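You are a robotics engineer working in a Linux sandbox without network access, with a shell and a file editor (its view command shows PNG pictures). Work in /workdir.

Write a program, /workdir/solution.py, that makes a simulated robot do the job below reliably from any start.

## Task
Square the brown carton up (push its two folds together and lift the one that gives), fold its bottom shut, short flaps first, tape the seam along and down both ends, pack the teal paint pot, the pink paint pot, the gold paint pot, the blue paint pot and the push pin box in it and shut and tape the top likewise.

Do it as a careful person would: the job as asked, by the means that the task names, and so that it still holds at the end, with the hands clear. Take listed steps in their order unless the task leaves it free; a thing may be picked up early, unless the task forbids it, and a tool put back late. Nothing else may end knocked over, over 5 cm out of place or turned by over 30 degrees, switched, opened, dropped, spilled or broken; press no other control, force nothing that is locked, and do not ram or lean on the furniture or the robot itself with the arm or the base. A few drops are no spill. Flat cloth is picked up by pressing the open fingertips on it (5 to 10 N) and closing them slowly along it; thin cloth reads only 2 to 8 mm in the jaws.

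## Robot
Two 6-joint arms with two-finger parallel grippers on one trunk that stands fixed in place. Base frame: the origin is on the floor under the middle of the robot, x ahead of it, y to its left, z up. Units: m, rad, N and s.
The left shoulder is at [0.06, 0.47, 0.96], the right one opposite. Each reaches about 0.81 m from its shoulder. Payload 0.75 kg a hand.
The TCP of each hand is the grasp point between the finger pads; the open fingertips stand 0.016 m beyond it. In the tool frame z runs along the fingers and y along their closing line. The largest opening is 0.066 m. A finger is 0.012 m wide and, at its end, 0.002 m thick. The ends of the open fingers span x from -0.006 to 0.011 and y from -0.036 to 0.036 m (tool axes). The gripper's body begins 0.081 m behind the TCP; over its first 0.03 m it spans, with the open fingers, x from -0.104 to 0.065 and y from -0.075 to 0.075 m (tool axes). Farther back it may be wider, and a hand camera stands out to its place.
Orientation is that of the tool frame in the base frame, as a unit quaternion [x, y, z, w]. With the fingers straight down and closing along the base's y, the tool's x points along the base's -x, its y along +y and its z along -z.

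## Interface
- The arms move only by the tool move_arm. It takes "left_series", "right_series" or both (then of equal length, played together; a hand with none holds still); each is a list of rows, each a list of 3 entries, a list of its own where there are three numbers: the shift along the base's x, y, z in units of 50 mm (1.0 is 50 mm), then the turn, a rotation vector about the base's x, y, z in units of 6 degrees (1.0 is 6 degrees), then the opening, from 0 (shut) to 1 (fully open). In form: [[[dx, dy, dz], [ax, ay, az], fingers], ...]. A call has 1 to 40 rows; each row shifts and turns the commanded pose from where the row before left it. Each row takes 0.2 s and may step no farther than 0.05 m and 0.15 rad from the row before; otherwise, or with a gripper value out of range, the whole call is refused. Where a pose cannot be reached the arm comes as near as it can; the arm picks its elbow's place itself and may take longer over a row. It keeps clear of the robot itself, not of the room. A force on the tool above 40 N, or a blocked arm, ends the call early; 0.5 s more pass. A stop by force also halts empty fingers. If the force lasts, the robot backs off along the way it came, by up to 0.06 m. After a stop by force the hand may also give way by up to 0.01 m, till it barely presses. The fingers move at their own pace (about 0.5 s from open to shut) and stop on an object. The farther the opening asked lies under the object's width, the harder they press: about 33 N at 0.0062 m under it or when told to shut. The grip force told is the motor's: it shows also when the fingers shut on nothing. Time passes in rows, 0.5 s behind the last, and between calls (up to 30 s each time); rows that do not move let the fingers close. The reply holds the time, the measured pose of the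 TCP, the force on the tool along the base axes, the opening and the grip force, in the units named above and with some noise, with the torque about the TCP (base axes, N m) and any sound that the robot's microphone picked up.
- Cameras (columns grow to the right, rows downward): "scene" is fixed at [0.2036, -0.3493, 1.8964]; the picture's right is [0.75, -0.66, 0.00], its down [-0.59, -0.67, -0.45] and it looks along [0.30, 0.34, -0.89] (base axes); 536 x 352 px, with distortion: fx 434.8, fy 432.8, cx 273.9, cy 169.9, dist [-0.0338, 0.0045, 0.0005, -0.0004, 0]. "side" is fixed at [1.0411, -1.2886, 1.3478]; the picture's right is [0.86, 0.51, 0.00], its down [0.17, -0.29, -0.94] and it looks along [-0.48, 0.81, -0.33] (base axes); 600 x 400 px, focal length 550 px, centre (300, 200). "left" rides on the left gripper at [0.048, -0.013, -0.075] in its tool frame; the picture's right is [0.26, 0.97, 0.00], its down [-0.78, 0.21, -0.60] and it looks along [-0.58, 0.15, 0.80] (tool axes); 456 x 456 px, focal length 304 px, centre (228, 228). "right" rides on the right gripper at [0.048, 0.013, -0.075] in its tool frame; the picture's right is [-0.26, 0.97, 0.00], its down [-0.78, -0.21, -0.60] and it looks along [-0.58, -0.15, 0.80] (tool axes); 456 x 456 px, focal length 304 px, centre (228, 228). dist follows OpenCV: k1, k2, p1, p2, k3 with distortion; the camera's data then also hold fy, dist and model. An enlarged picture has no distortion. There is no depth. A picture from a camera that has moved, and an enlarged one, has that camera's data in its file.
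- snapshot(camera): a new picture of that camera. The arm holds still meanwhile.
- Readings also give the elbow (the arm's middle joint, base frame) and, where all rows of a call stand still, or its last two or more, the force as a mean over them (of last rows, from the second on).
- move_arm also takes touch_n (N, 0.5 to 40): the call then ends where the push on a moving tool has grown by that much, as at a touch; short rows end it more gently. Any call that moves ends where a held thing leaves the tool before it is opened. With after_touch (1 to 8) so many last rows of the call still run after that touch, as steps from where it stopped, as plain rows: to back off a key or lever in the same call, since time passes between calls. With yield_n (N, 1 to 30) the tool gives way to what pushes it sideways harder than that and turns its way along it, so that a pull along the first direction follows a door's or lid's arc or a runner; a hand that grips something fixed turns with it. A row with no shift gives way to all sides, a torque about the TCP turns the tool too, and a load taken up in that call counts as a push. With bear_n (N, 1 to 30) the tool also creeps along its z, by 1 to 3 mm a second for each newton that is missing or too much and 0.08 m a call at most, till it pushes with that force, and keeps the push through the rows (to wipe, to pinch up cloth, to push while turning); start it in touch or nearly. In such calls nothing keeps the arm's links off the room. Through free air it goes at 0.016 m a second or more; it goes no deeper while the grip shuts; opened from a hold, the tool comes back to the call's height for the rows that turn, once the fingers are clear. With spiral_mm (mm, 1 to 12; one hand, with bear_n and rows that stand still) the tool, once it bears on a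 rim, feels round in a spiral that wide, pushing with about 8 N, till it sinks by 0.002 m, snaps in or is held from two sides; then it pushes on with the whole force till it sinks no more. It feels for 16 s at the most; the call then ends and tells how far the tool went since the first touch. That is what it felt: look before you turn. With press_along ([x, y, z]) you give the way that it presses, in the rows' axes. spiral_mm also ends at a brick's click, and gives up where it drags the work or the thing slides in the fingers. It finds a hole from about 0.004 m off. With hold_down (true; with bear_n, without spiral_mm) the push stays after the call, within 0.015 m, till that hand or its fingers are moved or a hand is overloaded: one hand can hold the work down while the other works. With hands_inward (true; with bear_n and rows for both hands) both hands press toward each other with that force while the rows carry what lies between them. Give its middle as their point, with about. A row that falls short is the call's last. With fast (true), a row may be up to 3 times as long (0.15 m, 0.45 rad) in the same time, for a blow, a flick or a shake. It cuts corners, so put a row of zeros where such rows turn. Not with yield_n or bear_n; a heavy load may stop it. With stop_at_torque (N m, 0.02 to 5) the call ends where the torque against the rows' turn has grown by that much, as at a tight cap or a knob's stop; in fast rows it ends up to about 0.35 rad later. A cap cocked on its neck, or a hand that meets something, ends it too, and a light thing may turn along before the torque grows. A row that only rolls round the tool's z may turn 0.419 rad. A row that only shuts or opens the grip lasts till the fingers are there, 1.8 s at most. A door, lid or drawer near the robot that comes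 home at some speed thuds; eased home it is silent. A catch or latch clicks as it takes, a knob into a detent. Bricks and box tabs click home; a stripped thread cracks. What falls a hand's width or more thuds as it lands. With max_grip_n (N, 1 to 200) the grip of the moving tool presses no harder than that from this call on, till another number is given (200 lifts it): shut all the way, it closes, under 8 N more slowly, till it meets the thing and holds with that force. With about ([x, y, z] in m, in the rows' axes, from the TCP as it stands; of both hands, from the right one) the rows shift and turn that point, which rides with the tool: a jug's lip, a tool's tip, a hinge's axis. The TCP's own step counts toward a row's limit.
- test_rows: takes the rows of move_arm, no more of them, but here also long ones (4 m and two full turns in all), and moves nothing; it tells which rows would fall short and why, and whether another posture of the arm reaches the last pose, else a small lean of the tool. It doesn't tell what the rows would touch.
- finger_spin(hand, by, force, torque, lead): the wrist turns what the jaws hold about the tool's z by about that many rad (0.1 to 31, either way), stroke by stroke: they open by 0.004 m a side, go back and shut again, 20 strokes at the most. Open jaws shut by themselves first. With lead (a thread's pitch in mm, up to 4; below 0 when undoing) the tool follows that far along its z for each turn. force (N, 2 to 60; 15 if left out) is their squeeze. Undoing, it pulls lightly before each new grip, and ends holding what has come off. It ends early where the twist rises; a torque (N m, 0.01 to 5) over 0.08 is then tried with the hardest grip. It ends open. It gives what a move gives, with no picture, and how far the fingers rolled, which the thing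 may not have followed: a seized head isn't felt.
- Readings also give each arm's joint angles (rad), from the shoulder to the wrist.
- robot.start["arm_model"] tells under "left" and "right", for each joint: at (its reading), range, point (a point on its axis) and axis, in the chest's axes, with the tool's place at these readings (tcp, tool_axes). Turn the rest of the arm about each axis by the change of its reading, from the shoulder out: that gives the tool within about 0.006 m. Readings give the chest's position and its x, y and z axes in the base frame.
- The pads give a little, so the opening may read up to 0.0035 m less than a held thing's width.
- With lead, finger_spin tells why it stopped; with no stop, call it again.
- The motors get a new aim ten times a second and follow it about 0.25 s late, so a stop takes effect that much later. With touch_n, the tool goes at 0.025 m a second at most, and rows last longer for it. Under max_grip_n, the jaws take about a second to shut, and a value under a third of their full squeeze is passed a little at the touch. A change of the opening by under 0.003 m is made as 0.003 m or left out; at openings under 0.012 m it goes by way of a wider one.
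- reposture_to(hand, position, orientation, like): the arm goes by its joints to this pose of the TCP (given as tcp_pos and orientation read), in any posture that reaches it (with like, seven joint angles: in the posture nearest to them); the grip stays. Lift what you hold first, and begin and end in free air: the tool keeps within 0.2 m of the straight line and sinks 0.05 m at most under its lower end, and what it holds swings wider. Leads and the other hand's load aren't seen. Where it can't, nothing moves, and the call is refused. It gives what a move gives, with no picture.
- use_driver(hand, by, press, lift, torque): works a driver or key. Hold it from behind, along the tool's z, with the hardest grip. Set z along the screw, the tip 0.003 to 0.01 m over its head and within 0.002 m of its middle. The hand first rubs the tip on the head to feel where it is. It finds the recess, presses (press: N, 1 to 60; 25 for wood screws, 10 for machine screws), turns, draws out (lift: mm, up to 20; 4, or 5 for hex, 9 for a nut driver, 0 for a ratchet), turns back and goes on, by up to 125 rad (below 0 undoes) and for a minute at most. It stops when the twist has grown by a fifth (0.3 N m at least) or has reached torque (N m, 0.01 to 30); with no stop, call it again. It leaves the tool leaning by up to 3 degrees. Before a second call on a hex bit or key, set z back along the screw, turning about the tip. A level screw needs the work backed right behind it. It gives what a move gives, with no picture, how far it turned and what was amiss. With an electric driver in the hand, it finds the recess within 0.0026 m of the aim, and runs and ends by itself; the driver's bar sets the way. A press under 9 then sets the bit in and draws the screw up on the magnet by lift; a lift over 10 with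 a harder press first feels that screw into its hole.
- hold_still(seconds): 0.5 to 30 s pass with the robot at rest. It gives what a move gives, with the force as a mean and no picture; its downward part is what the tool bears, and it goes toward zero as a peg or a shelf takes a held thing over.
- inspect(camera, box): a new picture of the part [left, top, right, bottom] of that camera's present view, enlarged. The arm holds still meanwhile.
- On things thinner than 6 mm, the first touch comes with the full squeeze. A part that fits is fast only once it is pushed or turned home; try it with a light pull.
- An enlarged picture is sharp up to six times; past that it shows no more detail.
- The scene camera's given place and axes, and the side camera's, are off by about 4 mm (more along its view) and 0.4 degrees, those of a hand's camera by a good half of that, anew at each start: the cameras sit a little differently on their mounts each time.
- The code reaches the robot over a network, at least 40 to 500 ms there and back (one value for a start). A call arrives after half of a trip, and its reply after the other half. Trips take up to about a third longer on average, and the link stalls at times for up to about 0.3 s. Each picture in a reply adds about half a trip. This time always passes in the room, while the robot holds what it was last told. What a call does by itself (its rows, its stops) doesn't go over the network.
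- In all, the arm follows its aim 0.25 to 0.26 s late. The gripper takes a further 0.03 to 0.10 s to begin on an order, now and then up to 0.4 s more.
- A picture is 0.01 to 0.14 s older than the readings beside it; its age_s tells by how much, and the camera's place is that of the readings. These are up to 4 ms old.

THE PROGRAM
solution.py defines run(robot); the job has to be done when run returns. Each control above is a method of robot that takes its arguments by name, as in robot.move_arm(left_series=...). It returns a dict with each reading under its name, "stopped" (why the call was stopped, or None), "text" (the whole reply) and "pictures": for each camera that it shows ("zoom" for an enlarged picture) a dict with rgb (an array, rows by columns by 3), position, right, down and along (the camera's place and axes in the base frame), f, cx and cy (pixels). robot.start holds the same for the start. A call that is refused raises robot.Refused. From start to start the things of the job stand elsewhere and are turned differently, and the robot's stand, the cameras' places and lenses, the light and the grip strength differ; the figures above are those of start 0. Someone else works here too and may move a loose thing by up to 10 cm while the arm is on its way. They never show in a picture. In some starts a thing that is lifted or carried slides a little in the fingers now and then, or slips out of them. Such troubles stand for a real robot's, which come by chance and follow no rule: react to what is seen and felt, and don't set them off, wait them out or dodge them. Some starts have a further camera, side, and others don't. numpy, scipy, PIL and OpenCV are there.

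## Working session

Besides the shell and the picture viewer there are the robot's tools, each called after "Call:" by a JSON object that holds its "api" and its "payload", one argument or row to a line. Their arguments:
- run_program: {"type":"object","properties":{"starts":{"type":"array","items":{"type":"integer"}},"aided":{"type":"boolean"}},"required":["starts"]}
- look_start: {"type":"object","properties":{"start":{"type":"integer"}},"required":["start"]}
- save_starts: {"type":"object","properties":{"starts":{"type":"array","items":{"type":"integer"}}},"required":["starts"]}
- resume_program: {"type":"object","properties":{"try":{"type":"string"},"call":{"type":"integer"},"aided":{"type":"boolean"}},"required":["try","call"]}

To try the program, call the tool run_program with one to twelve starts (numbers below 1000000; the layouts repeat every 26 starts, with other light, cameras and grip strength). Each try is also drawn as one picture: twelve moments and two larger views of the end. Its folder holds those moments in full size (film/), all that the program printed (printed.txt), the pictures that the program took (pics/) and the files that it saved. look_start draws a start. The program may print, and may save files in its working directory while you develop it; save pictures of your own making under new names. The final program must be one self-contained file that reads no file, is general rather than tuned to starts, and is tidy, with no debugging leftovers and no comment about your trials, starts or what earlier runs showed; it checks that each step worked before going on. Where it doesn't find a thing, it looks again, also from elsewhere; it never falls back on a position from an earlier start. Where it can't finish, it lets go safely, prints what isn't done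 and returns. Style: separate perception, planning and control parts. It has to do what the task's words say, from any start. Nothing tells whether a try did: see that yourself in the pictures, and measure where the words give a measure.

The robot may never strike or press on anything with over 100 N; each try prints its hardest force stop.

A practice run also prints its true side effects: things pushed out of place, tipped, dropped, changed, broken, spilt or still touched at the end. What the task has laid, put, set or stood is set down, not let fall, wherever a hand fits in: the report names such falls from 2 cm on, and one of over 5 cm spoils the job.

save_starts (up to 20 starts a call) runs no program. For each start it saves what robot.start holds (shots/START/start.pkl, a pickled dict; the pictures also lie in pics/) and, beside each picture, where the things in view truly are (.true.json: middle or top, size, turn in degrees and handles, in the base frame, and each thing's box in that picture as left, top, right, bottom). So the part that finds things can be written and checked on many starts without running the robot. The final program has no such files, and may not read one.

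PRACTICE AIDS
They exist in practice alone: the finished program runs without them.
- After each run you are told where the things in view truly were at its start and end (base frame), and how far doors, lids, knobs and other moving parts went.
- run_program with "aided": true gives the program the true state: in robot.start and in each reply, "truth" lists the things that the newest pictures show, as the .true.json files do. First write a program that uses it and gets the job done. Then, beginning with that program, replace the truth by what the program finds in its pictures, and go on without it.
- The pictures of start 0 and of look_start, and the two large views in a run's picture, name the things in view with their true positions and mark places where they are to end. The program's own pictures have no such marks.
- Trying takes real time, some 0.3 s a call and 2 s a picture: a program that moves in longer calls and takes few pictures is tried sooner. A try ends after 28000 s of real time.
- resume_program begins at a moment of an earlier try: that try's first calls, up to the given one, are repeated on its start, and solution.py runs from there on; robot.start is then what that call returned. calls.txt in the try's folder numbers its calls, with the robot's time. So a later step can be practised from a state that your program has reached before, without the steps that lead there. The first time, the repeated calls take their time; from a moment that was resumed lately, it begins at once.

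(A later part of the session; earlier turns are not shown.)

```bash
cd /workdir && sed -n 1,330p src/j_job.py
```

```text
# ======================================================================================
# Control: the steps of the job
# ======================================================================================

RELEASE_OPENING = 0.061
ALL_FLAPS = {(wall, end): 0.06 for wall in WALLS for end in (BOTTOM, TOP)}
BOTTOM_FLAPS = [(wall, BOTTOM) for wall in WALLS]


class Job(Handler):

    def __init__(self, robot):
        super().__init__(robot)
        self.gun_place = self.gun_left = None       # where the gun belongs, and where it was last laid down
        self.gun_seen = self.gun_at_ease = None     # its hold as the hand's camera sees it now, and when not pried
        self.gun_hanging = None                     # its hold before it is tipped for the near end
        self.stiff = False                          # whether tape keeps the carton from shearing
        self.taped = set()                          # its ends that are taped in full

    def make_room(self):
        start = self.carton.wall_frame("front")
        gap = start.gap_to(flat_carton(*FLAT_PLACE, self.world.table).wall_frame("front"))
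        swept = [cuboid((-0.105, -0.01, -0.124), (0.255, 0.1, 0.124), frame=start.moved(gap * share)) for share in (0.1, 0.4, 0.7, 1)]
        self.clear_space(WORK_SPACE + swept)

    def lay_straight(self):
        """Slides the flat carton to where both hands get at its folds."""
        goal = flat_carton(*FLAT_PLACE, self.world.table, self.carton.corner)

        def slide():
            ways = self.approach(CARTON, lambda: self.plan_both(
                lambda hand: sliding_ways(self.carton, goal, hand), 0, ["table"], [CARTON]), 0)
            self.rig.follow({arm: way[:1] for arm, way in ways.items()})
            self.rig.press({arm: -UP * 6 for arm in ways})
            self.rig.follow({arm: way[1:-1] for arm, way in ways.items()}, 0.008)
            self.rig.press({arm: NO_PUSH for arm in ways})
            self.rig.follow({arm: way[-1:] for arm, way in ways.items()})
            self.world.put(goal)
            self.look_again(CARTON, *self.arms)

        self.persist("laying the carton straight", lambda: self.carton.is_near(goal.pose, 0.02, rad(4)), slide)

    def open_out(self):
        """Pushes the two folds together and lifts the one that gives."""
        def squeeze():
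            self.lay_straight()
            ways = self.approach(CARTON, lambda: self.plan_both(
                lambda hand: [(0, fold_way(self.carton, hand))], FOLD_OPENING, ["table"], [CARTON], EITHER_ROLL[:1]), FOLD_OPENING)
            flat, across = self.carton, self.carton.wall_frame("front").R[:, 0]
            (_, force), *stages = squaring(flat)
            self.rig.follow({arm: way[:1] for arm, way in ways.items()}, 0.012)
            self.rig.follow({arm: way[1:2] for arm, way in ways.items()}, 0.004, pushes={arm: -UP * 2 for arm in ways})
            self.rig.press({self.left: -UP * 7})
            went = level(self.rig.bear({self.right: -across * min(force, 5) - UP * 2})[self.right])
            self.rig.press({self.left: across * force - UP * 7, self.right: -across * force - UP})
            ways[self.right] = [pose.shifted(went) for pose in ways[self.right]]
            for reached, (corner, force) in enumerate(stages, 2):
                self.rig.follow({arm: [way[reached]] for arm, way in ways.items()}, 0.005,
                                pushes={self.left: across * force - UP * 7, self.right: -across * force})
                if rad(20) < corner < rad(50) and abs(self.rig.spread()) > 0.016:
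                    break
            self.rig.wait(2)
            self.rig.follow({arm: way[reached:0:-1][:5] for arm, way in ways.items()}, pushes={arm: NO_PUSH for arm in ways})
            self.rig.follow({self.left: [self.left.target.shifted(UP * 0.03 - across * 0.03)],
                             self.right: [self.right.target.shifted(UP * 0.01 + across * 0.05)]})
            self.world.put(flat.changed(corner=rad(32)))
            self.look_again(CARTON, *self.arms, corner=0.15, or_else=[flat])

        self.persist("opening the carton out", lambda: self.carton.corner > rad(20), squeeze, 5)

    def stand_up(self):
        """Lifts the carton by its upper bottom flap and stands it on its open top."""
        def lift():
            self.park(self.left)
            pinch, lifted, over, landing, end, clear = self.approach(CARTON, lambda: {self.right: self.plan(
                self.right, raising_ways(self.carton), RAISE_OPENING, without=[CARTON])}, RAISE_OPENING)[self.right]
            lying = self.carton
            self.rig.follow({self.right: [pinch]})
            self.right.opening = 0
            self.rig.follow({self.right: [pinch, lifted]}, 0.03)
            self.rig.wait(3)
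            self.rig.follow({self.right: [over]})
            self.rig.follow({self.right: [landing, end]}, 0.006)
            self.rig.grip({self.right: PINCH_OPENING})
            self.rig.follow({self.right: [clear]})
            self.world.put(standing_carton(*STAND_PLACE, self.world.table, HUNG_CORNER))
            self.look_again(CARTON, self.right, corner=0.2, flaps=ALL_FLAPS, or_else=[lying])

        self.persist("standing the carton up", lambda: self.carton.pose.R[2, 2] > 0.9, lift)

    def steer(self, walls, place, bends=()):
        """Takes the carton by two opposite upright flaps, bends it to some corner angles and carries it to a place."""
        def plan():
            cartons = carried(self.carton, place, bends)
            return self.plan_both(lambda hand: steering_ways(cartons, wall_for(cartons[-1], walls, hand)),
                                  PINCH_OPENING, without=[CARTON])

        ways = self.approach(CARTON, plan, PINCH_OPENING, corner=0.05, flaps=ALL_FLAPS)
        self.rig.follow({arm: way[:1] for arm, way in ways.items()})
        self.rig.grip({arm: 0 for arm in ways})
        self.rig.follow({arm: way[1:-1] for arm, way in ways.items()}, 0.012, 0.06)
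        self.rig.grip({arm: PINCH_OPENING for arm in ways})
        self.rig.follow({arm: way[-1:] for arm, way in ways.items()})
        pinched = [(wall, self.carton.upper_end) for wall in walls]
        self.world.put(carried(self.carton, place, bends)[-1].changed(flaps={flap: 0.6 * self.carton.flaps[flap]
                                                                             for flap in pinched}))
        self.look_again(CARTON, *self.arms, corner=0.12, flaps={**ALL_FLAPS, **dict.fromkeys(pinched, 0.12)})

    def clamp(self, sides, paths):
        """Clamps the carton by two of some sides, and leads it through the first row of states from `paths()` that suits the hands."""
        def plan():
            for states[:] in paths():
                with contextlib.suppress(NoWay):
                    return self.plan_both(lambda hand: clamping_ways(states, side_for(states, sides, hand)),
                                          FULL_OPENING, without=[CARTON])
            raise NoWay("the hands cannot get at the carton's sides")

        def squeeze(carton, down=0):
            force = 14 if self.world.packed else 10
            return {arm: unit(carton.pose.p - bearing(carton, side_for(states, sides, arm.hand)).p) * force - UP * down
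                    for arm in self.arms}

        states = []
        ways = self.approach(CARTON, plan, FULL_OPENING, corner=0.02)
        self.rig.follow({arm: way[:1] for arm, way in ways.items()}, 0.008)
        self.rig.follow({arm: way[1:2] for arm, way in ways.items()}, 0.002, pushes=squeeze(states[0]))
        for i, carton in enumerate(states[1:], 2):
            self.rig.follow({arm: [way[i]] for arm, way in ways.items()}, 0.01, 0.07, squeeze(carton, 2 * (carton is states[-1])))
            if self.rig.spread() < -0.02:
                raise Trouble("the carton is no longer between the hands")
        self.rig.press({arm: NO_PUSH for arm in ways})
        self.rig.follow({arm: way[-1:] for arm, way in ways.items()})
        self.world.put(states[-1])
        self.look_again(CARTON, *self.arms, corner=0.03, flaps={(wall, self.carton.upper_end): 0.1 for wall in WALLS})

    def bring_to(self, place, within=0.015):
        """Brings the carton to a place (x, y, yaw), unless it is there.

        It is led by its upper long flaps while these stand up, else by its long walls; by its corners only once it cannot shear.
        """
        def there():
            pose = self.carton.pose
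            return np.linalg.norm(pose.p[:2] - place[:2]) < within and abs(wrap(2 * (pose.yaw - place[2]))) / 2 < within * 5

        def move():
            if max(self.upper_flaps(LONG_WALLS)) < COVERING:
                self.steer(LONG_WALLS, place)
            elif self.stiff:
                self.clamp(ALL_SIDES, lambda: [slid_to(self.carton, next_stage(self.carton, place))])
            else:
                self.clamp(LONG_SIDES, lambda: (slid_to(self.carton.slid(0, 0, skew), place)
                                                for skew in np.radians((0, 6, 12, 18, 26))))

        self.persist("moving the carton", there, move, 5)

    def bend_square(self):
        """Bends the standing carton past square, so that it keeps its shape, by a pair of flaps that stand up."""
        def bend():
            walls = SHORT_WALLS if max(self.upper_flaps(SHORT_WALLS)) < rad(45) else LONG_WALLS
            self.steer(walls, FOLD_PLACE, np.radians((151 if self.carton.corner < np.pi / 2 else 70, 90)))

        self.persist("bending the carton square", lambda: abs(self.carton.corner - np.pi / 2) < rad(8), bend)

    def square_up(self):
        self.make_room()
        self.open_out()
        self.stand_up()
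        self.bend_square()

    # Folding

    def push_flaps(self, ways, pushes, steps):
        """Drives hands through some steps of their ways, each pushing along its own row of directions."""
        for i in steps:
            lag = self.rig.drive({arm: ways[arm][i] for arm in pushes}, {arm: pushes[arm][i] for arm in pushes}, 12)
            if lag > 0.009:
                raise Trouble("the flaps jam")

    def let_spring(self, ways, farthest):
        """Takes the hands back along their ways, and sees how far the flaps, which were bent so far, have sprung back."""
        self.rig.press({arm: NO_PUSH for arm in ways})
        count = min(map(len, ways.values())) * 2 // 3
        self.rig.follow({arm: way[::-1][:count] + [way[-count].shifted(UP * 0.07)] for arm, way in ways.items()})
        end = self.carton.upper_end
        self.world.put(self.carton.changed(flaps={(wall, end): sprung_back(angle) for wall, angle in farthest.items()}))
        self.look_again(CARTON, *self.arms, corner=0.03, flaps={(wall, end): 0.25 for wall in WALLS})

    def fold_pair(self, walls, farthest, opening=0):
        """Pushes two opposite upper flaps at once, inward or outward as far as an angle."""
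        moving = [(wall, self.carton.upper_end) for wall in walls]
        angles = folding_angles(self.carton, walls, farthest)
        ways = self.approach(CARTON, lambda: self.plan_both(
            lambda hand: folding_ways(self.carton, wall_for(self.carton, walls, hand), angles, opening), opening, walls, moving),
            opening, corner=0.03, flaps={flap: 0.1 for flap in moving})
        self.rig.follow({arm: way[:1] for arm, way in ways.items()}, 0.012)
        pushes = {arm: folding_pushes(self.carton, wall_for(self.carton, walls, arm.hand), angles, 0.2) for arm in ways}
        self.push_flaps(ways, pushes, range(1, len(angles)))
        self.let_spring(ways, {wall: farthest for wall in walls})

    def press_shut(self, arm, bracing=None):
        """Pushes the long flap on a hand's side shut and holds it. Gives that way. The other hand may brace the carton."""
        wall, other = wall_for(self.carton, LONG_WALLS, arm.hand), self.rig.other(arm)
        flap, angles = (wall, self.carton.upper_end), folding_angles(self.carton, [wall], np.pi / 2)
        way = self.approach(CARTON, lambda: {arm: self.plan(
            arm, folding_ways(self.carton, wall, angles), 0, WALLS,
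            [(each, flap[1]) for each in SHORT_WALLS + (wall,)], other.balls)},
            0, flaps={flap: 0.2})[arm]
        self.rig.follow({arm: way[:1]}, 0.012)
        pushes = {arm: folding_pushes(self.carton, wall, angles, 0.6)}
        if bracing is not None:
            pushes[other] = [bracing] * len(way)
        self.push_flaps({arm: way, other: [other.target] * len(way)}, pushes, range(1, len(way)))
        self.rig.press({**dict.fromkeys(pushes, NO_PUSH), arm: -UP * 12}, 6)
        self.world.put(self.carton.changed(flaps={flap: np.pi / 2}))
        return way

    def fold_long_flaps(self):
        """The left hand rolls one long flap over while the right holds the short ones down, and then shuts the other."""
        end, left, right = self.carton.upper_end, self.left, self.right
        first, second = (wall_for(self.carton, LONG_WALLS, hand) for hand in HANDS)
        moving = [(wall, end) for wall in SHORT_WALLS + (first,)]

        def plan():
            angles = np.linspace(self.carton.flaps[first, end], ROLLED, 7)
            return self.plan_both(lambda hand: rolling_ways(self.carton, first, angles) if hand == "left"
                                  else holding_ways(self.carton, second, len(angles)),
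                                  (ROLL_OPENING, FULL_OPENING), SHORT_WALLS, moving)

        ways = self.approach(CARTON, plan, (ROLL_OPENING, FULL_OPENING), corner=0.03, flaps={(wall, end): 0.1 for wall in WALLS})
        self.rig.follow({left: ways[left][:1]}, 0.012)
        self.rig.grip({left: 0})
        self.rig.drive({right: ways[right][0]}, {right: -UP}, 8)
        self.rig.follow({left: ways[left][1:-1]}, 0.006)
        self.rig.follow({right: ways[right][-1:]}, pushes={right: NO_PUSH})
        self.world.put(self.carton.changed(flaps={**dict.fromkeys(moving, rad(88)), (first, end): ROLLED}))
        shutting = self.press_shut(right, self.carton.wall_frame(first).R[:, 1])
        self.rig.grip({left: ROLL_OPENING / 2})
        self.rig.follow({left: ways[left][-1:]})
        self.world.put(self.carton.changed(flaps={(first, end): sprung_back(ROLLED)}))
        return {right: shutting}

    def fold_shut(self):
        """Folds the upper flaps, the short ones first. Over the packed things these cannot be bent as far.

        While the carton can still shear, the pads start them off: on the slippery backs of the fingers it would collapse.
        """
        def short_flaps():
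            self.bend_square()
            self.bring_to(FOLD_PLACE)
            if not self.stiff and min(self.upper_flaps(SHORT_WALLS)) < rad(25):
                self.fold_pair(SHORT_WALLS, rad(60), PINCH_OPENING)
            self.fold_pair(SHORT_WALLS, rad(128 if self.world.packed else 142))

        def long_flaps():
            self.bring_to(WORK_PLACE)
            angles = dict(zip(self.arms, self.upper_flaps(wall_for(self.carton, LONG_WALLS, hand) for hand in HANDS)))
            ways = self.fold_long_flaps() if max(angles.values()) < COVERING else {}
            for arm in sorted(set(self.arms) - set(ways), key=angles.get, reverse=True):
                ways[arm] = self.press_shut(arm)
            self.let_spring(ways, dict.fromkeys(LONG_WALLS, np.pi / 2))

        self.clear_space(WORK_SPACE)
        self.persist("folding the short flaps", lambda: min(self.upper_flaps(SHORT_WALLS)) > rad(64)
                     or max(self.upper_flaps(LONG_WALLS)) > COVERING, short_flaps)
        self.persist("folding the long flaps", lambda: min(self.upper_flaps(LONG_WALLS)) > FOLDED, long_flaps)

    def turn_over(self):
        """Rolls the carton over in the air and sets it down on its bottom."""
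        def paths():
            for skew, sense in itertools.product(np.radians((6, 12, 0, 18)), (1, -1)):
                yield overturned(self.carton.slid(0, 0, skew), self.world.table, sense)

        def roll_over():
            self.bring_to(WORK_PLACE, 0.05)
            self.clamp(LONG_SIDES, paths)

        self.clear_space(WORK_SPACE)
        self.persist("turning the carton over", lambda: self.carton.upper_end == TOP, roll_over)

    # Packing

    def packing_room(self, arm, opening, *touching):
        return self.room(arm, opening, ("table",) + touching, BOTTOM_FLAPS)

    def packing_grips(self, arm, name):
        """The leans and rolls of the tool with which a thing goes into the carton easily, best first."""
        thing, options = self.world[name], []
        for lean, roll in itertools.product(np.radians((14, 20) if name == PINS else (26, 32)), EITHER_ROLL):
            hold = (grasp(thing, lean, thing.pose.yaw + np.pi / 2) @ roll).inverse() @ thing.pose
            room = self.packing_room(arm, RELEASE_OPENING, name).carrying(filling(thing.changed(hold).boxes()))
            options += [(score, lean, roll)
                        for score, _ in ranked_ways(room, packing_ways(self.carton, name, hold), None, 0.002, AS_GIVEN, 1)]
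        if not options:
            raise Trouble(f"there is no room for the {name}")
        return [option[1:] for option in sorted(options, key=lambda option: -option[0])]

    def put_in(self, name):
        arm = self.arm_for(name)
        self.park(self.rig.other(arm))
        grips = self.packing_grips(arm, name)

        def pick():
            for lean, roll in grips:
                with contextlib.suppress(NoWay):
                    return {arm: self.plan(arm, grasp_ways(self.world[name], lean), FULL_OPENING, ["table"], [name], rolls=(roll,))}
            raise NoWay(f"the {name} cannot be taken as it has to be")

        def lower():
            return {arm: self.plan(arm, packing_ways(self.carton, name, arm.hold), RELEASE_OPENING, ["table"], BOTTOM_FLAPS,
                                   least=0.001, rolls=AS_GIVEN)}

        try:
            grip, = self.approach(name, pick, FULL_OPENING)[arm]
        except NoWay:
            return self.bring_nearer(name)
        self.take(arm, name, grip)
        self.rig.follow({arm: [grip.shifted(UP * 0.06)]})
        arm.check_hold()
        self.travel(arm, lower()[arm][0])
        self.look_at_load(arm)
        down, = self.approach(CARTON, lower, 0, flaps={(wall, TOP): 0.04 for wall in WALLS})[arm]
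        above = arm.target
        try:
            self.rig.follow({arm: [above.moved(above.gap_to(down) * 0.7)]})
            self.rig.settle(arm)
            self.rig.follow({arm: [down]}, 0.008, pushes={arm: -UP * 1.5})
            if arm.pose.p[2] - down.p[2] > 0.012:
                raise Trouble(f"the {name} does not reach the carton's floor")
```

```bash
cd /workdir && sed -n 331,630p src/j_job.py; cat src/k_run.py
```

```text
            self.release(arm, RELEASE_OPENING, self.carton.floor.p[2])
        finally:
            self.rig.follow({arm: [above]}, pushes={arm: NO_PUSH})
        self.look_inside(arm, name)

    def nudge(self, name):
        pot = self.world[name]
        arm = self.left if pot.pose.p[1] < self.carton.pose.p[1] else self.right
        self.park(self.rig.other(arm))
        start, end, above = self.approach(CARTON, lambda: {arm: self.plan(
            arm, nudging_ways(self.carton, self.world[name]), 0, ["table", name], BOTTOM_FLAPS, least=0)}, 0)[arm]
        try:
            self.rig.follow({arm: [start]})
            self.rig.settle(arm)
            self.rig.grip({arm: FULL_OPENING})
            self.rig.follow({arm: [end]}, 0.005, pushes={arm: unit(end.p - start.p)})
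        finally:
            arm.opening = 0.04
            self.rig.follow({arm: [start, above]}, pushes={arm: NO_PUSH})
        along = self.carton.floor.inverse()(self.world[name].pose.p)[0]
        self.world.put(self.world[name].slid(*self.carton.floor.R[:2, 0] * (math.copysign(POT_CORNER, along) - along), 0))
        self.look_inside(arm, name)

    def open_wide(self):
        """Sees to it that the carton stands at its place for packing, with its long flaps bent outward."""
        self.bring_to(PACK_PLACE, 0.03)
        self.persist("bending the long flaps outward", lambda: max(self.upper_flaps(LONG_WALLS)) < rad(-14),
                     lambda: self.fold_pair(LONG_WALLS, rad(-47)))

    def pack(self):
        def put_in():
            self.open_wide()
            self.put_in(name)

        for name in ITEMS:
            self.persist(f"packing the {name}", lambda: self.carton.holds(self.world[name]), put_in, 6)
            self.world.packed.add(name)
            if name in POTS:
                self.persist(f"pushing the {name} into its corner", lambda: abs(self.carton.floor.inverse()(
                    self.world[name].pose.p)[0]) > POT_CORNER - 0.009, lambda: self.nudge(name))

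    # Taping

    def take_gun(self):
        """Grips the gun's handle lightly, so that the gun swings nose down as it is raised, and then firmly."""
        arm = self.right
        way = self.approach(GUN, lambda: {arm: self.plan(
            arm, raising_gun_ways(self.world[GUN]), GUN_OPENING, ["table"], [GUN], rolls=AS_GIVEN)}, GUN_OPENING)[arm]
        lying = self.world[GUN].pose
        if self.gun_place is None or self.gun_left is not None and np.linalg.norm(lying.p - self.gun_left) > 0.025:
            self.gun_place = lying
        self.gun_left = None
        self.rig.follow({arm: [way[0].shifted(UP * 0.009)]}, 0.012)
        for opening in (0.038, 0.03, 0.03):
            self.rig.grip({arm: opening})
            self.rig.touch_down(arm)
            self.rig.grip({arm: 0}, 30)
            if arm.width < DEEP_GRIP:
                break
        if not (fits_in(GUN, arm.width) and arm.width < DEEP_GRIP):
            raise Trouble("the fingers did not shut deep round the gun's handle")
        way = [pose.shifted(UP * (arm.pose.p[2] - way[0].p[2])) for pose in way]
        self.rig.grip({arm: 0}, 10)
        self.rig.follow({arm: way[1:-1]}, 0.012, pushes={arm: UP * 2})
        self.rig.grip({arm: 0})
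        arm.take_up(GUN, GUN_HOLD)
        self.rig.follow({arm: way[-1:]}, 0.012, pushes={arm: NO_PUSH})
        self.gun_seen = self.gun_at_ease = GUN_HOLD
        self.track_gun(0.004)

    def track_gun(self, sliding=0.0007):
        """Follows how the gun rocks and swivels in the fingers, with that hand's camera. Pried open, it may spring back."""
        arm = self.right
        arm.check_hold()
        view, guesses = self.rig.hand_view(arm), [Thing(GUN, arm.pose @ hold) for hold in (self.gun_seen, self.gun_at_ease)]
        gun, fit = best_fit(measure([view], gun, [], gun.slips_in(arm.pose, sliding, 0.06, 0.07)) for gun in guesses)
        if fit.matched > 15:
            seen = arm.pose.inverse() @ gun.pose
            arm.take_up(GUN, seen @ self.gun_seen.inverse() @ arm.hold)
            self.gun_seen = seen
            if arm.width < DEEP_GRIP:
                self.gun_at_ease = seen

    def look_at_gun(self, *views):
        """Measures the held gun from outside, with the scene camera and in some further views, which allows for the arm's errors."""
        arm = self.right
        arm.check_hold()
        views = [view for view in views if view] + [self.rig.scene_view(arm.pose(arm.hold((0.03, 0, 0))), 0.22)]
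        gun, fit = best_fit(measure_held(views, Thing(GUN, arm.pose @ hold), arm.pose, self.around())
                            for hold in (arm.hold, self.gun_at_ease))
        if fit.matched > 18 and fit.share > 0.45:
            arm.take_up(GUN, arm.pose.inverse() @ gun.pose)

    def watch_gun(self, place, shares=(0,)):
        """Keeps up with the gun at a place of the seam. From the near edge on, the scene camera sees it better than the hand's."""
        arm = self.right
        if arm.width > PRIED_GRIP:
            raise Trouble("the gun is being levered out of the fingers")
        if place < Seam.FLAT:
            self.track_gun()
            self.gun_hanging = arm.hold
            return
        arm.check_hold()
        gun = Thing(GUN, arm.pose @ self.gun_hanging)
        gun, fit = measure_pried(self.rig.scene_view(gun.pose((0.03, 0, 0)), 0.22), gun, arm.pose, self.around(), shares)
        if fit.matched > 12:
            arm.take_up(GUN, arm.pose.inverse() @ gun.pose)

    def put_back(self, arm):
        """Sets the gun's nose down where it lay and lets it swing flat."""
        if arm.held != GUN:
            return super().put_back(arm)

        def plan():
            way = best_way(self.room(arm, touching=["table"]).carrying(NO_LOAD), lowering_gun_ways(self.gun_place, arm.hold),
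                           arm.goal, rolls=AS_GIVEN)
            if way is None:
                raise Trouble("the gun cannot be put back")
            return way

        self.look_at_gun()
        self.travel(arm, plan()[0])
        self.look_at_gun()
        way = plan()
        self.travel(arm, way[0])
        self.rig.follow({arm: way[1:2]}, 0.008)
        arm.check_hold()
        arm.unload()
        self.rig.grip({arm: 0}, 10)
        self.rig.follow({arm: way[2:-1]}, 0.012)
        self.rig.grip({arm: GUN_OPENING})
        self.rig.follow({arm: way[-1:]})
        self.world.put(Thing(GUN, self.gun_place))
        self.gun_left = self.look_again(GUN, arm).pose.p

    def gun_balls(self, places):
        """The balls that the right arm and the gun fill at some places of the seam."""
        arm, seam = self.right, Seam(self.carton)
        q = arm.linkage.joints([seam.gun_at(place) @ arm.hold.inverse() for place in places])
        if not attainable(q):
            raise Trouble("the gun cannot be led along the seam")
        middles, radii = arm.linkage.balls(q, arm.width, arm.load)
        return middles.reshape(-1, 3), np.tile(radii, len(q))

    def lead_gun(self, seam, place, off, step, push=NO_PUSH):
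        """Takes the roller to a place. On the near end the hand does not turn after the gun, which would only give way further."""
        arm, gun = self.right, seam.gun_at(place, off)
        axes = gun.R @ arm.hold.R.T if place < Seam.WALL else arm.target.R
        self.rig.follow({arm: [Pose(gun(ROLLER) - axes @ arm.contact, axes)]}, step, pushes={arm: push})

    def hover(self, seam, places):
        """Lifts the roller and leads it by some places, just clear of the carton, while the gun springs back or sinks."""
        for place in (places[0], *places):
            self.lead_gun(seam, place, 0.008 if place < Seam.WALL else 0.012, 0.006)
            self.watch_gun(place)

    def roll_tape(self, seam, start, end, force=ROLLING):
        """Presses the roller on a face of the carton and draws it along, step by step from where it is found to be.

        What the cameras miss of the gun's hold is corrected by where the face lies. On the near end the gun
        may jump in the fingers; the roller is then lifted and set on the seam again.
        """
        arm, pull, aside, place = self.right, 1.0, 0.0, start
        (origin, outward, onward), across = seam.at(start), seam.frame.R[:, 1]
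        self.lead_gun(seam, start, 0, 0.003, -outward * force)
        pressed = arm.pose.p
        for _ in range(int((end - start) / 0.008) + 6):
            self.watch_gun(place, np.linspace(0, 1, 5))
            gone = arm.pose(arm.contact) - origin
            astray = place > Seam.WALL and abs(gone @ across) > 0.007
            if (pressed - arm.pose.p) @ outward > 0.03:
                raise Trouble("the carton gives way under the roller")
            if start + gone @ onward > end - 0.004 and not astray:
                return
            arm.take_up(GUN, arm.hold.shifted(-outward @ arm.pose.R * (gone @ outward)))
            if astray:
                self.lead_gun(seam, place, 0.014, 0.006)
                self.lead_gun(seam, place, 0, 0.003, -outward * force)
                continue
            place = max(place, start + gone @ onward)
            self.lead_gun(seam, min(place + 0.016, end), 0, 0.008, onward * pull + across * aside - outward * force)
            pull = np.clip(pull + 0.4 * arm.missing(onward)[1], 0, 6)
            aside = np.clip(aside + 0.4 * arm.missing(across)[1], -2.5, 2.5)
        raise Trouble("the gun sticks")

    def look_along(self, seam):
        """Measures the hanging gun with the left hand's camera, which looks along the seam."""
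        roll = self.right.pose(self.right.hold((0.07, 0, 0)))
        view = self.glance(self.left, roll, 0.3, 0.15, leaning(seam.frame.R[:, 0], rad(65)), wobble=0.025)
        self.track_gun()
        self.look_at_gun(view)

    @contextlib.contextmanager
    def holding_down(self, way):
        """The left hand holds the carton down. After a mishap the gun is lifted till the tape parts, before that hand lets go."""
        left, right = self.arms
        self.rig.follow({left: way}, 0.008, pushes={left: -UP * 8})
        self.rig.press({left: -UP * HOLD_DOWN})
        self.world.put(self.carton.changed(flaps={(wall, self.carton.upper_end): np.pi / 2 for wall in WALLS}))
        self.glimpse(CARTON, left, corner=0.02)
        try:
            yield Seam(self.carton)
        except Trouble:
            right.take_up(GUN, self.gun_seen)
            self.rig.press({left: -UP * HOLD_DOWN, right: NO_PUSH})
            self.rig.shift(right, UP * 0.12)
            raise
        self.rig.press({left: NO_PUSH})
        self.rig.follow({left: [backed(left.target, 0.04)]})

    def tape_stroke(self):
        """Holds the flaps shut with the left hand and draws the tape up the far end, along the seam and down the near end."""
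        left, right, end = self.left, self.right, self.carton.upper_end
        flaps = [(wall, end) for wall in WALLS]
        seam = Seam(self.carton)
        self.travel(right, seam.gun_at(Seam.START, 0.045).shifted(UP * 0.02) @ right.hold.inverse())
        self.look_along(seam)
        astride = self.approach(CARTON, lambda: {left: self.plan(
            left, astride_ways(Seam(self.carton)), FULL_OPENING, WALLS, flaps, self.gun_balls((Seam.START, -0.12, Seam.CAUGHT)))},
            FULL_OPENING, flaps={(wall, end): 0.1 for wall in LONG_WALLS})[left]
        if min(self.upper_flaps(LONG_WALLS)) < FOLDED - rad(3) or np.linalg.norm(Seam(self.carton).frame.p - seam.frame.p) > 0.015:
            raise Trouble("the carton does not stand ready for taping")
        with self.holding_down(astride) as seam:
            self.hover(seam, [Seam.START - 0.008])
            self.roll_tape(seam, Seam.START, -Seam.WALL - 0.006)
            self.hover(seam, np.linspace(-Seam.WALL, Seam.LANDING, 6))
            self.roll_tape(seam, Seam.LANDING, Seam.CAUGHT)

        self.look_along(seam)
        above, beside = self.plan(left, side_hold_ways(seam), 0, WALLS, flaps,
                                  self.gun_balls((*np.linspace(Seam.CAUGHT, Seam.TIP, 5), Seam.FLAT, Seam.END)))
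        self.travel(left, above, 0)
        with self.holding_down([beside]) as seam:
            self.hover(seam, [Seam.CAUGHT])
            self.roll_tape(seam, Seam.CAUGHT, Seam.TIP)
            self.hover(seam, [*np.linspace(Seam.TIP, Seam.FLAT, 5), Seam.FLAT + Seam.BEND / 2, Seam.DOWN])
            with contextlib.suppress(Trouble):
                self.roll_tape(seam, Seam.DOWN, Seam.END, LAST_ROLLING)
            clear, *parting = seam.parting(right.target, right.target(right.contact))
            self.rig.follow({left: [left.target], right: [clear]}, 0.004, pushes={left: -UP * HOLD_DOWN, right: NO_PUSH})
            self.rig.follow({right: parting}, 0.012)

    def look_at_tape(self, arm):
        """Gives whether a hand's camera shows tape all along its half of the seam, and whether down that end."""
        frame, side = Seam(self.carton).frame, -1 if arm is self.left else 1
        points = frame([(side * x, 0, 0) for x in np.arange(0, 0.1, 0.01)]
                       + [(side * Seam.FLAT, 0, -z) for z in np.arange(0.015, 0.036, 0.004)])
        on_top = frame.p[2] - points[:, 2] < 0.005
        shown = tape_shown(self.rig.scene_view(frame.p, 0.2), points, frame.R[:, 1]) & on_top
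        for seed in range(3):
            view = self.glance(arm, frame((side * 0.09, 0, -0.02)), 0.3, 0.1 + 0.1 * seed,
                               leaning(-side * frame.R[:, 0], rad(50)), seed)
            if view is not None:
                shown |= tape_shown(view, points, frame.R[:, 1])
            if shown.all():
                break
        self.park(arm)
        return shown[on_top].all(), shown[~on_top].all()

    def tape(self):
        """Tapes the upper seam and puts the gun back. If the near end stays bare, it is turned away, where the gun works best."""
        end = self.carton.upper_end

        def attempt():
            self.fold_shut()
            self.bring_to(WORK_PLACE, 0.025)
            self.persist("taking the gun", lambda: self.right.held == GUN, self.take_gun, 4)
            with self.recovering("drawing the tape"):
                self.tape_stroke()
                self.put_back(self.right)
            self.park()
            self.look_again(CARTON, flaps={(wall, end): 0.1 for wall in LONG_WALLS})
            if min(self.upper_flaps(LONG_WALLS)) < rad(80):
                raise Trouble("the tape does not keep the flaps shut")
            (near_half, near_end), (far_half, far_end) = map(self.look_at_tape, self.arms)
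            self.stiff |= bool(near_half and far_half)
            if self.stiff and far_end and not near_end:
                self.bring_to(TURN_PLACE, 0.04)
            if not (near_half and near_end and far_half and far_end):
                raise Trouble("the tape does not lie all along the seam and down both ends")
            self.taped.add(end)

        self.persist("taping the seam", lambda: end in self.taped, attempt, 6)

    def tidy_up(self):
        """Sees to it that the gun lies where it was found, and takes the hands away."""
        def replace():
            self.take_gun()
            self.put_back(self.right)

        self.persist("putting the gun back", lambda: self.world[GUN].is_near(self.gun_place, 0.038, rad(24)), replace)
        self.park()

    def steps(self):
        return [("finding the things", self.survey), ("squaring the carton up", self.square_up),
                ("folding the bottom shut", self.fold_shut), ("taping the bottom", self.tape),
                ("turning the carton over", self.turn_over), ("packing", self.pack),
                ("folding the top shut", self.fold_shut), ("taping the top", self.tape), ("tidying up", self.tidy_up)]


def run(robot):
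    job = Job(robot)
    steps = job.steps()
    try:
        while steps:
            steps[0][1]()
            print("done:", steps.pop(0)[0])
    except Exception as trouble:
        print(f"stopped, as {trouble}. Not done: {', '.join(what for what, _ in steps)}")
        try:
            job.back_off()
        except Trouble as further:
            print(f"the hands could not be cleared: {further}")
```

```bash
cd /workdir && cat src/*.py > solution.py && python3 tools/unused.py; python3 -m py_compile solution.py; python3 -m pyflakes solution.py; awk '{ if (length($0)>135) c++ } END {print c+0, "long lines"}' solution.py; grep -nE "truth|open\(|pickle|imwrite|savez" solution.py; cp solution.py old/clean_170.py; rm -rf old/src_170; cp -r src old/src_170
```

```text
never read: ['_', 'run']
lines 2710 >120: 95 >140: 0 max 135
0 long lines
python3.13: No module named pyflakes
```

Call:
{"api": "run_program", "payload": {
  "starts": [208,209,210,211,212,213,214,215,216,217,220,221]
}}

```text
start 208: the program ran to its end; ended at 2608 s after 1475 calls; force stops 0; side effects: none; picture: runs/170_start208/film.png
truly, at the start (base frame, m): brown carton middle [0.417, 0.004, 0.742], turned -87.0 degrees; teal paint pot middle [0.517, 0.235, 0.76], turned -48.0 degrees; brown carton inside top [0.375, 0.002, 0.818], turned -87.0 degrees; pink paint pot middle [0.573, 0.396, 0.76], turned -60.0 degrees; gold paint pot middle [0.695, -0.201, 0.76], turned -109.0 degrees; blue paint pot middle [0.707, -0.291, 0.76], turned -93.0 degrees; push pin box middle [0.477, 0.344, 0.757], turned -54.0 degrees; brown carton left wall middle [0.416, 0.034, 0.748], turned to 2.0 degrees (shut 90.0, open 0.0); brown carton left bottom flap middle [0.334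, 0.03, 0.748], turned to 0.0 degrees (shut 90.0, open 0.0); brown carton left top flap middle [0.498, 0.038, 0.748], turned to 0.0 degrees (shut 90.0, open 0.0); brown carton front bottom flap middle [0.331, 0.0, 0.742], turned to 0.0 degrees (shut 90.0, open 0.0); brown carton front top flap middle [0.504, 0.009, 0.742], turned to 0.0 degrees (shut 90.0, open 0.0); red tape gun middle [0.432, -0.408, 0.769], turned 11.0 degrees; brown carton back wall middle [0.425, -0.145, 0.751], turned to 178.0 degrees (shut 90.0, open 0.0); brown carton back bottom flap middle [0.339, -0.15, 0.751], turned to 0.0 degrees (shut 90.0, open 0.0); brown carton back top flap middle [0.511, -0.141, 0.751], turned to 0.0 degrees (shut 90.0, open 0.0)
truly, at the end (base frame, m): brown carton middle [0.471, 0.005, 0.79], turned -33.0 degrees; teal paint pot middle [0.519, -0.062, 0.767], turned -151.0 degrees; brown carton inside top [0.429, -0.059, 0.748], turned -33.0 degrees; pink paint pot middle [0.39, 0.023, 0.767], turned -2.0 degrees; gold paint pot middle [0.48, -0.126, 0.767], turned 125.0 degrees; blue paint pot middle [0.352, -0.031, 0.767], turned 96.0 degrees; push pin box middle [0.446, -0.046, 0.764], turned -177.0 degrees; red tape gun middle [0.43, -0.422, 0.769], turned 21.0 degrees
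truly, parts that move: brown carton left wall turns from 90 (shut) to 0 (open) degrees: 2 at the start, 2 to 135 on the way, 89.9 at the end; brown carton left bottom flap turns from 90 (shut) to 0 (open) degrees: 0 at the start, 0 to 138.2 on the way, 89.7 at the end; brown carton left top flap turns from 90 (shut) to 0 (open) degrees: 0 at the start, -1.3 to 125 on the way, 90 at the end; brown carton front bottom flap turns from 90 (shut) to 0 (open) degrees: 0 at the start, -1.9 to 90.3 on the way, 90.1 at the end; brown carton front top flap turns from 90 (shut) to 0 (open) degrees: 0 at the start, -47.7 to 90.3 on the way, 90.3 at the end; brown carton back wall turns from 90 (shut) to 0 (open) degrees: 178 at the start, 45 to 178 on the way, 90.1 at the end; brown carton back bottom flap turns from 90 (shut) to 0 (open) degrees: 0 at the start, -12.7 to 90.3 on the way, 90.1 at the end; brown carton back top flap turns from 90 (shut) to 0 (open) degrees: 0 at the start, -42.1 to 90.3 on the way, 90 at the end
calibrated: 93% of 1037 edge points agree
done: finding the things
done: squaring the carton up
done: folding the bottom shut
done: taping the bottom
done: turning the carton over
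done: packing
done: folding the top shut
trouble with taping the seam: the tape does not lie all along the seam and down both ends
trouble with taping the seam: the tape does not lie all along the seam and down both ends
done: taping the top
done: tidying up

start 209: the program ran to its end; ended at 1675 s after 1008 calls; force stops 0; side effects: none; picture: runs/170_start209/film.png
truly, at the start (base frame, m): brown carton middle [0.448, 0.084, 0.742], turned -84.0 degrees; teal paint pot middle [0.639, 0.237, 0.76], turned -64.0 degrees; brown carton inside top [0.406, 0.079, 0.818], turned -84.0 degrees; pink paint pot middle [0.718, 0.363, 0.76], turned -105.0 degrees; gold paint pot middle [0.565, -0.28, 0.76], turned -73.0 degrees; blue paint pot middle [0.672, -0.277, 0.76], turned -100.0 degrees; push pin box middle [0.477, 0.373, 0.757], turned -91.0 degrees; brown carton back bottom flap middle [0.378, -0.074, 0.751], turned to 0.0 degrees (shut 90.0, open 0.0); brown carton back wall middle [0.464, -0.065, 0.751], turned to 178.0 degrees (shut 90.0, open 0.0); brown carton front bottom flap middle [0.362, 0.075, 0.742], turned to 0.0 degrees (shut 90.0, open 0.0); brown carton left wall middle [0.445, 0.114, 0.748], turned to 2.0 degrees (shut 90.0, open 0.0); brown carton left bottom flap middle [0.363, 0.105, 0.748], turned to 0.0 degrees (shut 90.0, open 0.0); brown carton left top flap middle [0.527, 0.122, 0.748], turned to 0.0 degrees (shut 90.0, open 0.0); brown carton back top flap middle [0.55, -0.057, 0.751], turned to 0.0 degrees (shut 90.0, open 0.0); brown carton front top flap middle [0.534, 0.092, 0.742], turned to 0.0 degrees (shut 90.0, open 0.0)
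truly, at the end (base frame, m): brown carton middle [0.397, -0.129, 0.79], turned 153.0 degrees; teal paint pot middle [0.343, -0.057, 0.767], turned 96.0 degrees; brown carton inside top [0.431, -0.061, 0.748], turned 153.0 degrees; pink paint pot middle [0.481, -0.126, 0.767], turned 174.0 degrees; gold paint pot middle [0.514, -0.066, 0.767], turned -49.0 degrees; blue paint pot middle [0.373, 0.009, 0.767], turned -28.0 degrees; push pin box middle [0.423, -0.068, 0.764], turned -158.0 degrees
truly, parts that move: brown carton back bottom flap turns from 90 (shut) to 0 (open) degrees: 0 at the start, -8.7 to 90.3 on the way, 90 at the end; brown carton back wall turns from 90 (shut) to 0 (open) degrees: 178 at the start, 46.2 to 178 on the way, 91.8 at the end; brown carton front bottom flap turns from 90 (shut) to 0 (open) degrees: 0 at the start, -2.1 to 90.3 on the way, 90 at the end; brown carton left wall turns from 90 (shut) to 0 (open) degrees: 2 at the start, 2 to 133.8 on the way, 88.2 at the end; brown carton left bottom flap turns from 90 (shut) to 0 (open) degrees: 0 at the start, -0.5 to 137.7 on the way, 89.7 at the end; brown carton left top flap turns from 90 (shut) to 0 (open) degrees: 0 at the start, -1.4 to 124.8 on the way, 89.9 at the end; brown carton back top flap turns from 90 (shut) to 0 (open) degrees: 0 at the start, -48.2 to 90.3 on the way, 90.2 at the end; brown carton front top flap turns from 90 (shut) to 0 (open) degrees: 0 at the start, -44.3 to 90.3 on the way, 90.2 at the end
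calibrated: 99% of 1022 edge points agree
done: finding the things
done: squaring the carton up
done: folding the bottom shut
done: taping the bottom
done: turning the carton over
done: packing
done: folding the top shut
done: taping the top
done: tidying up

start 210: the program ran to its end; ended at 2347 s after 1337 calls; force stops 0; side effects: none; picture: runs/170_start210/film.png
truly, at the start (base frame, m): teal paint pot middle [0.704, 0.212, 0.76], turned -116.0 degrees; brown carton inside top [0.409, 0.091, 0.818], turned -80.0 degrees; pink paint pot middle [0.598, 0.367, 0.76], turned -60.0 degrees; gold paint pot middle [0.68, -0.13, 0.76], turned -95.0 degrees; blue paint pot middle [0.653, -0.289, 0.76], turned -70.0 degrees; push pin box middle [0.525, 0.275, 0.757], turned -87.0 degrees; red tape gun middle [0.566, -0.412, 0.769], turned 4.0 degrees; paint cup middle [0.1, 0.96, 0.783], turned 65.0 degrees; paint cup middle [0.0, 0.96, 0.783], turned 165.0 degrees
truly, at the end (base frame, m): brown carton middle [0.465, 0.012, 0.79], turned -32.0 degrees; teal paint pot middle [0.511, -0.067, 0.767], turned -54.0 degrees; brown carton inside top [0.425, -0.053, 0.748], turned -32.0 degrees; pink paint pot middle [0.376, 0.015, 0.767], turned -37.0 degrees; gold paint pot middle [0.342, -0.04, 0.767], turned 80.0 degrees; blue paint pot middle [0.476, -0.127, 0.767], turned 137.0 degrees; push pin box middle [0.432, -0.047, 0.764], turned -163.0 degrees; red tape gun middle [0.571, -0.415, 0.769], turned -9.0 degrees
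truly, parts that move: brown carton left bottom flap turns from 90 (shut) to 0 (open) degrees: 0 at the start, -0.4 to 137 on the way, 89.7 at the end; brown carton front bottom flap turns from 90 (shut) to 0 (open) degrees: 0 at the start, -3.1 to 90.3 on the way, 90.1 at the end; brown carton left wall turns from 90 (shut) to 0 (open) degrees: 2 at the start, 2 to 133.5 on the way, 88.5 at the end; brown carton left top flap turns from 90 (shut) to 0 (open) degrees: 0 at the start, -1.3 to 128 on the way, 90 at the end; brown carton front top flap turns from 90 (shut) to 0 (open) degrees: 0 at the start, -45.2 to 90.3 on the way, 90.3 at the end; brown carton back bottom flap turns from 90 (shut) to 0 (open) degrees: 0 at the start, -9.1 to 90.3 on the way, 90 at the end; brown carton back wall turns from 90 (shut) to 0 (open) degrees: 178 at the start, 46.5 to 178 on the way, 91.5 at the end; brown carton right bottom flap turns from 90 (shut) to 0 (open) degrees: -0 at the start, -0 to 137 on the way, 89.7 at the end
calibrated: 99% of 961 edge points agree
done: finding the things
done: squaring the carton up
done: folding the bottom shut
done: taping the bottom
done: turning the carton over
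done: packing
done: folding the top shut
trouble with taping the seam: the tape does not lie all along the seam and down both ends
done: taping the top
done: tidying up

start 211: the program ran to its end; ended at 1651 s after 991 calls; force stops 0; side effects: none; picture: runs/170_start211/film.png
truly, at the start (base frame, m): brown carton middle [0.438, 0.123, 0.742], turned -117.0 degrees; teal paint pot middle [0.613, 0.225, 0.76], turned -90.0 degrees; brown carton inside top [0.401, 0.143, 0.818], turned -117.0 degrees; pink paint pot middle [0.617, 0.343, 0.76], turned -94.0 degrees; gold paint pot middle [0.48, -0.281, 0.76], turned -126.0 degrees; blue paint pot middle [0.655, -0.269, 0.76], turned -120.0 degrees; push pin box middle [0.441, 0.373, 0.757], turned -86.0 degrees; brown carton back wall middle [0.369, -0.01, 0.751], turned to 178.0 degrees (shut 90.0, open 0.0); brown carton back top flap middle [0.446, -0.05, 0.751], turned to 0.0 degrees (shut 90.0, open 0.0); brown carton right bottom flap middle [0.282, 0.001, 0.744], turned to -0.0 degrees (shut 90.0, open 0.0); brown carton back bottom flap middle [0.293, 0.029, 0.751], turned to 0.0 degrees (shut 90.0, open 0.0); brown carton left bottom flap middle [0.378, 0.188, 0.748], turned to 0.0 degrees (shut 90.0, open 0.0); brown carton left wall middle [0.452, 0.15, 0.748], turned to 2.0 degrees (shut 90.0, open 0.0); brown carton front bottom flap middle [0.361, 0.163, 0.742], turned to 0.0 degrees (shut 90.0, open 0.0); brown carton front top flap middle [0.515, 0.084, 0.742], turned to 0.0 degrees (shut 90.0, open 0.0); brown carton left top flap middle [0.525, 0.112, 0.748], turned to 0.0 degrees (shut 90.0, open 0.0)
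truly, at the end (base frame, m): brown carton middle [0.39, -0.117, 0.79], turned 150.0 degrees; teal paint pot middle [0.341, -0.042, 0.767], turned -17.0 degrees; brown carton inside top [0.428, -0.051, 0.748], turned 150.0 degrees; pink paint pot middle [0.476, -0.122, 0.767], turned -178.0 degrees; gold paint pot middle [0.511, -0.059, 0.767], turned -168.0 degrees; blue paint pot middle [0.375, 0.023, 0.767], turned -41.0 degrees; push pin box middle [0.421, -0.06, 0.764], turned -174.0 degrees; red tape gun middle [0.503, -0.428, 0.769], turned 13.0 degrees
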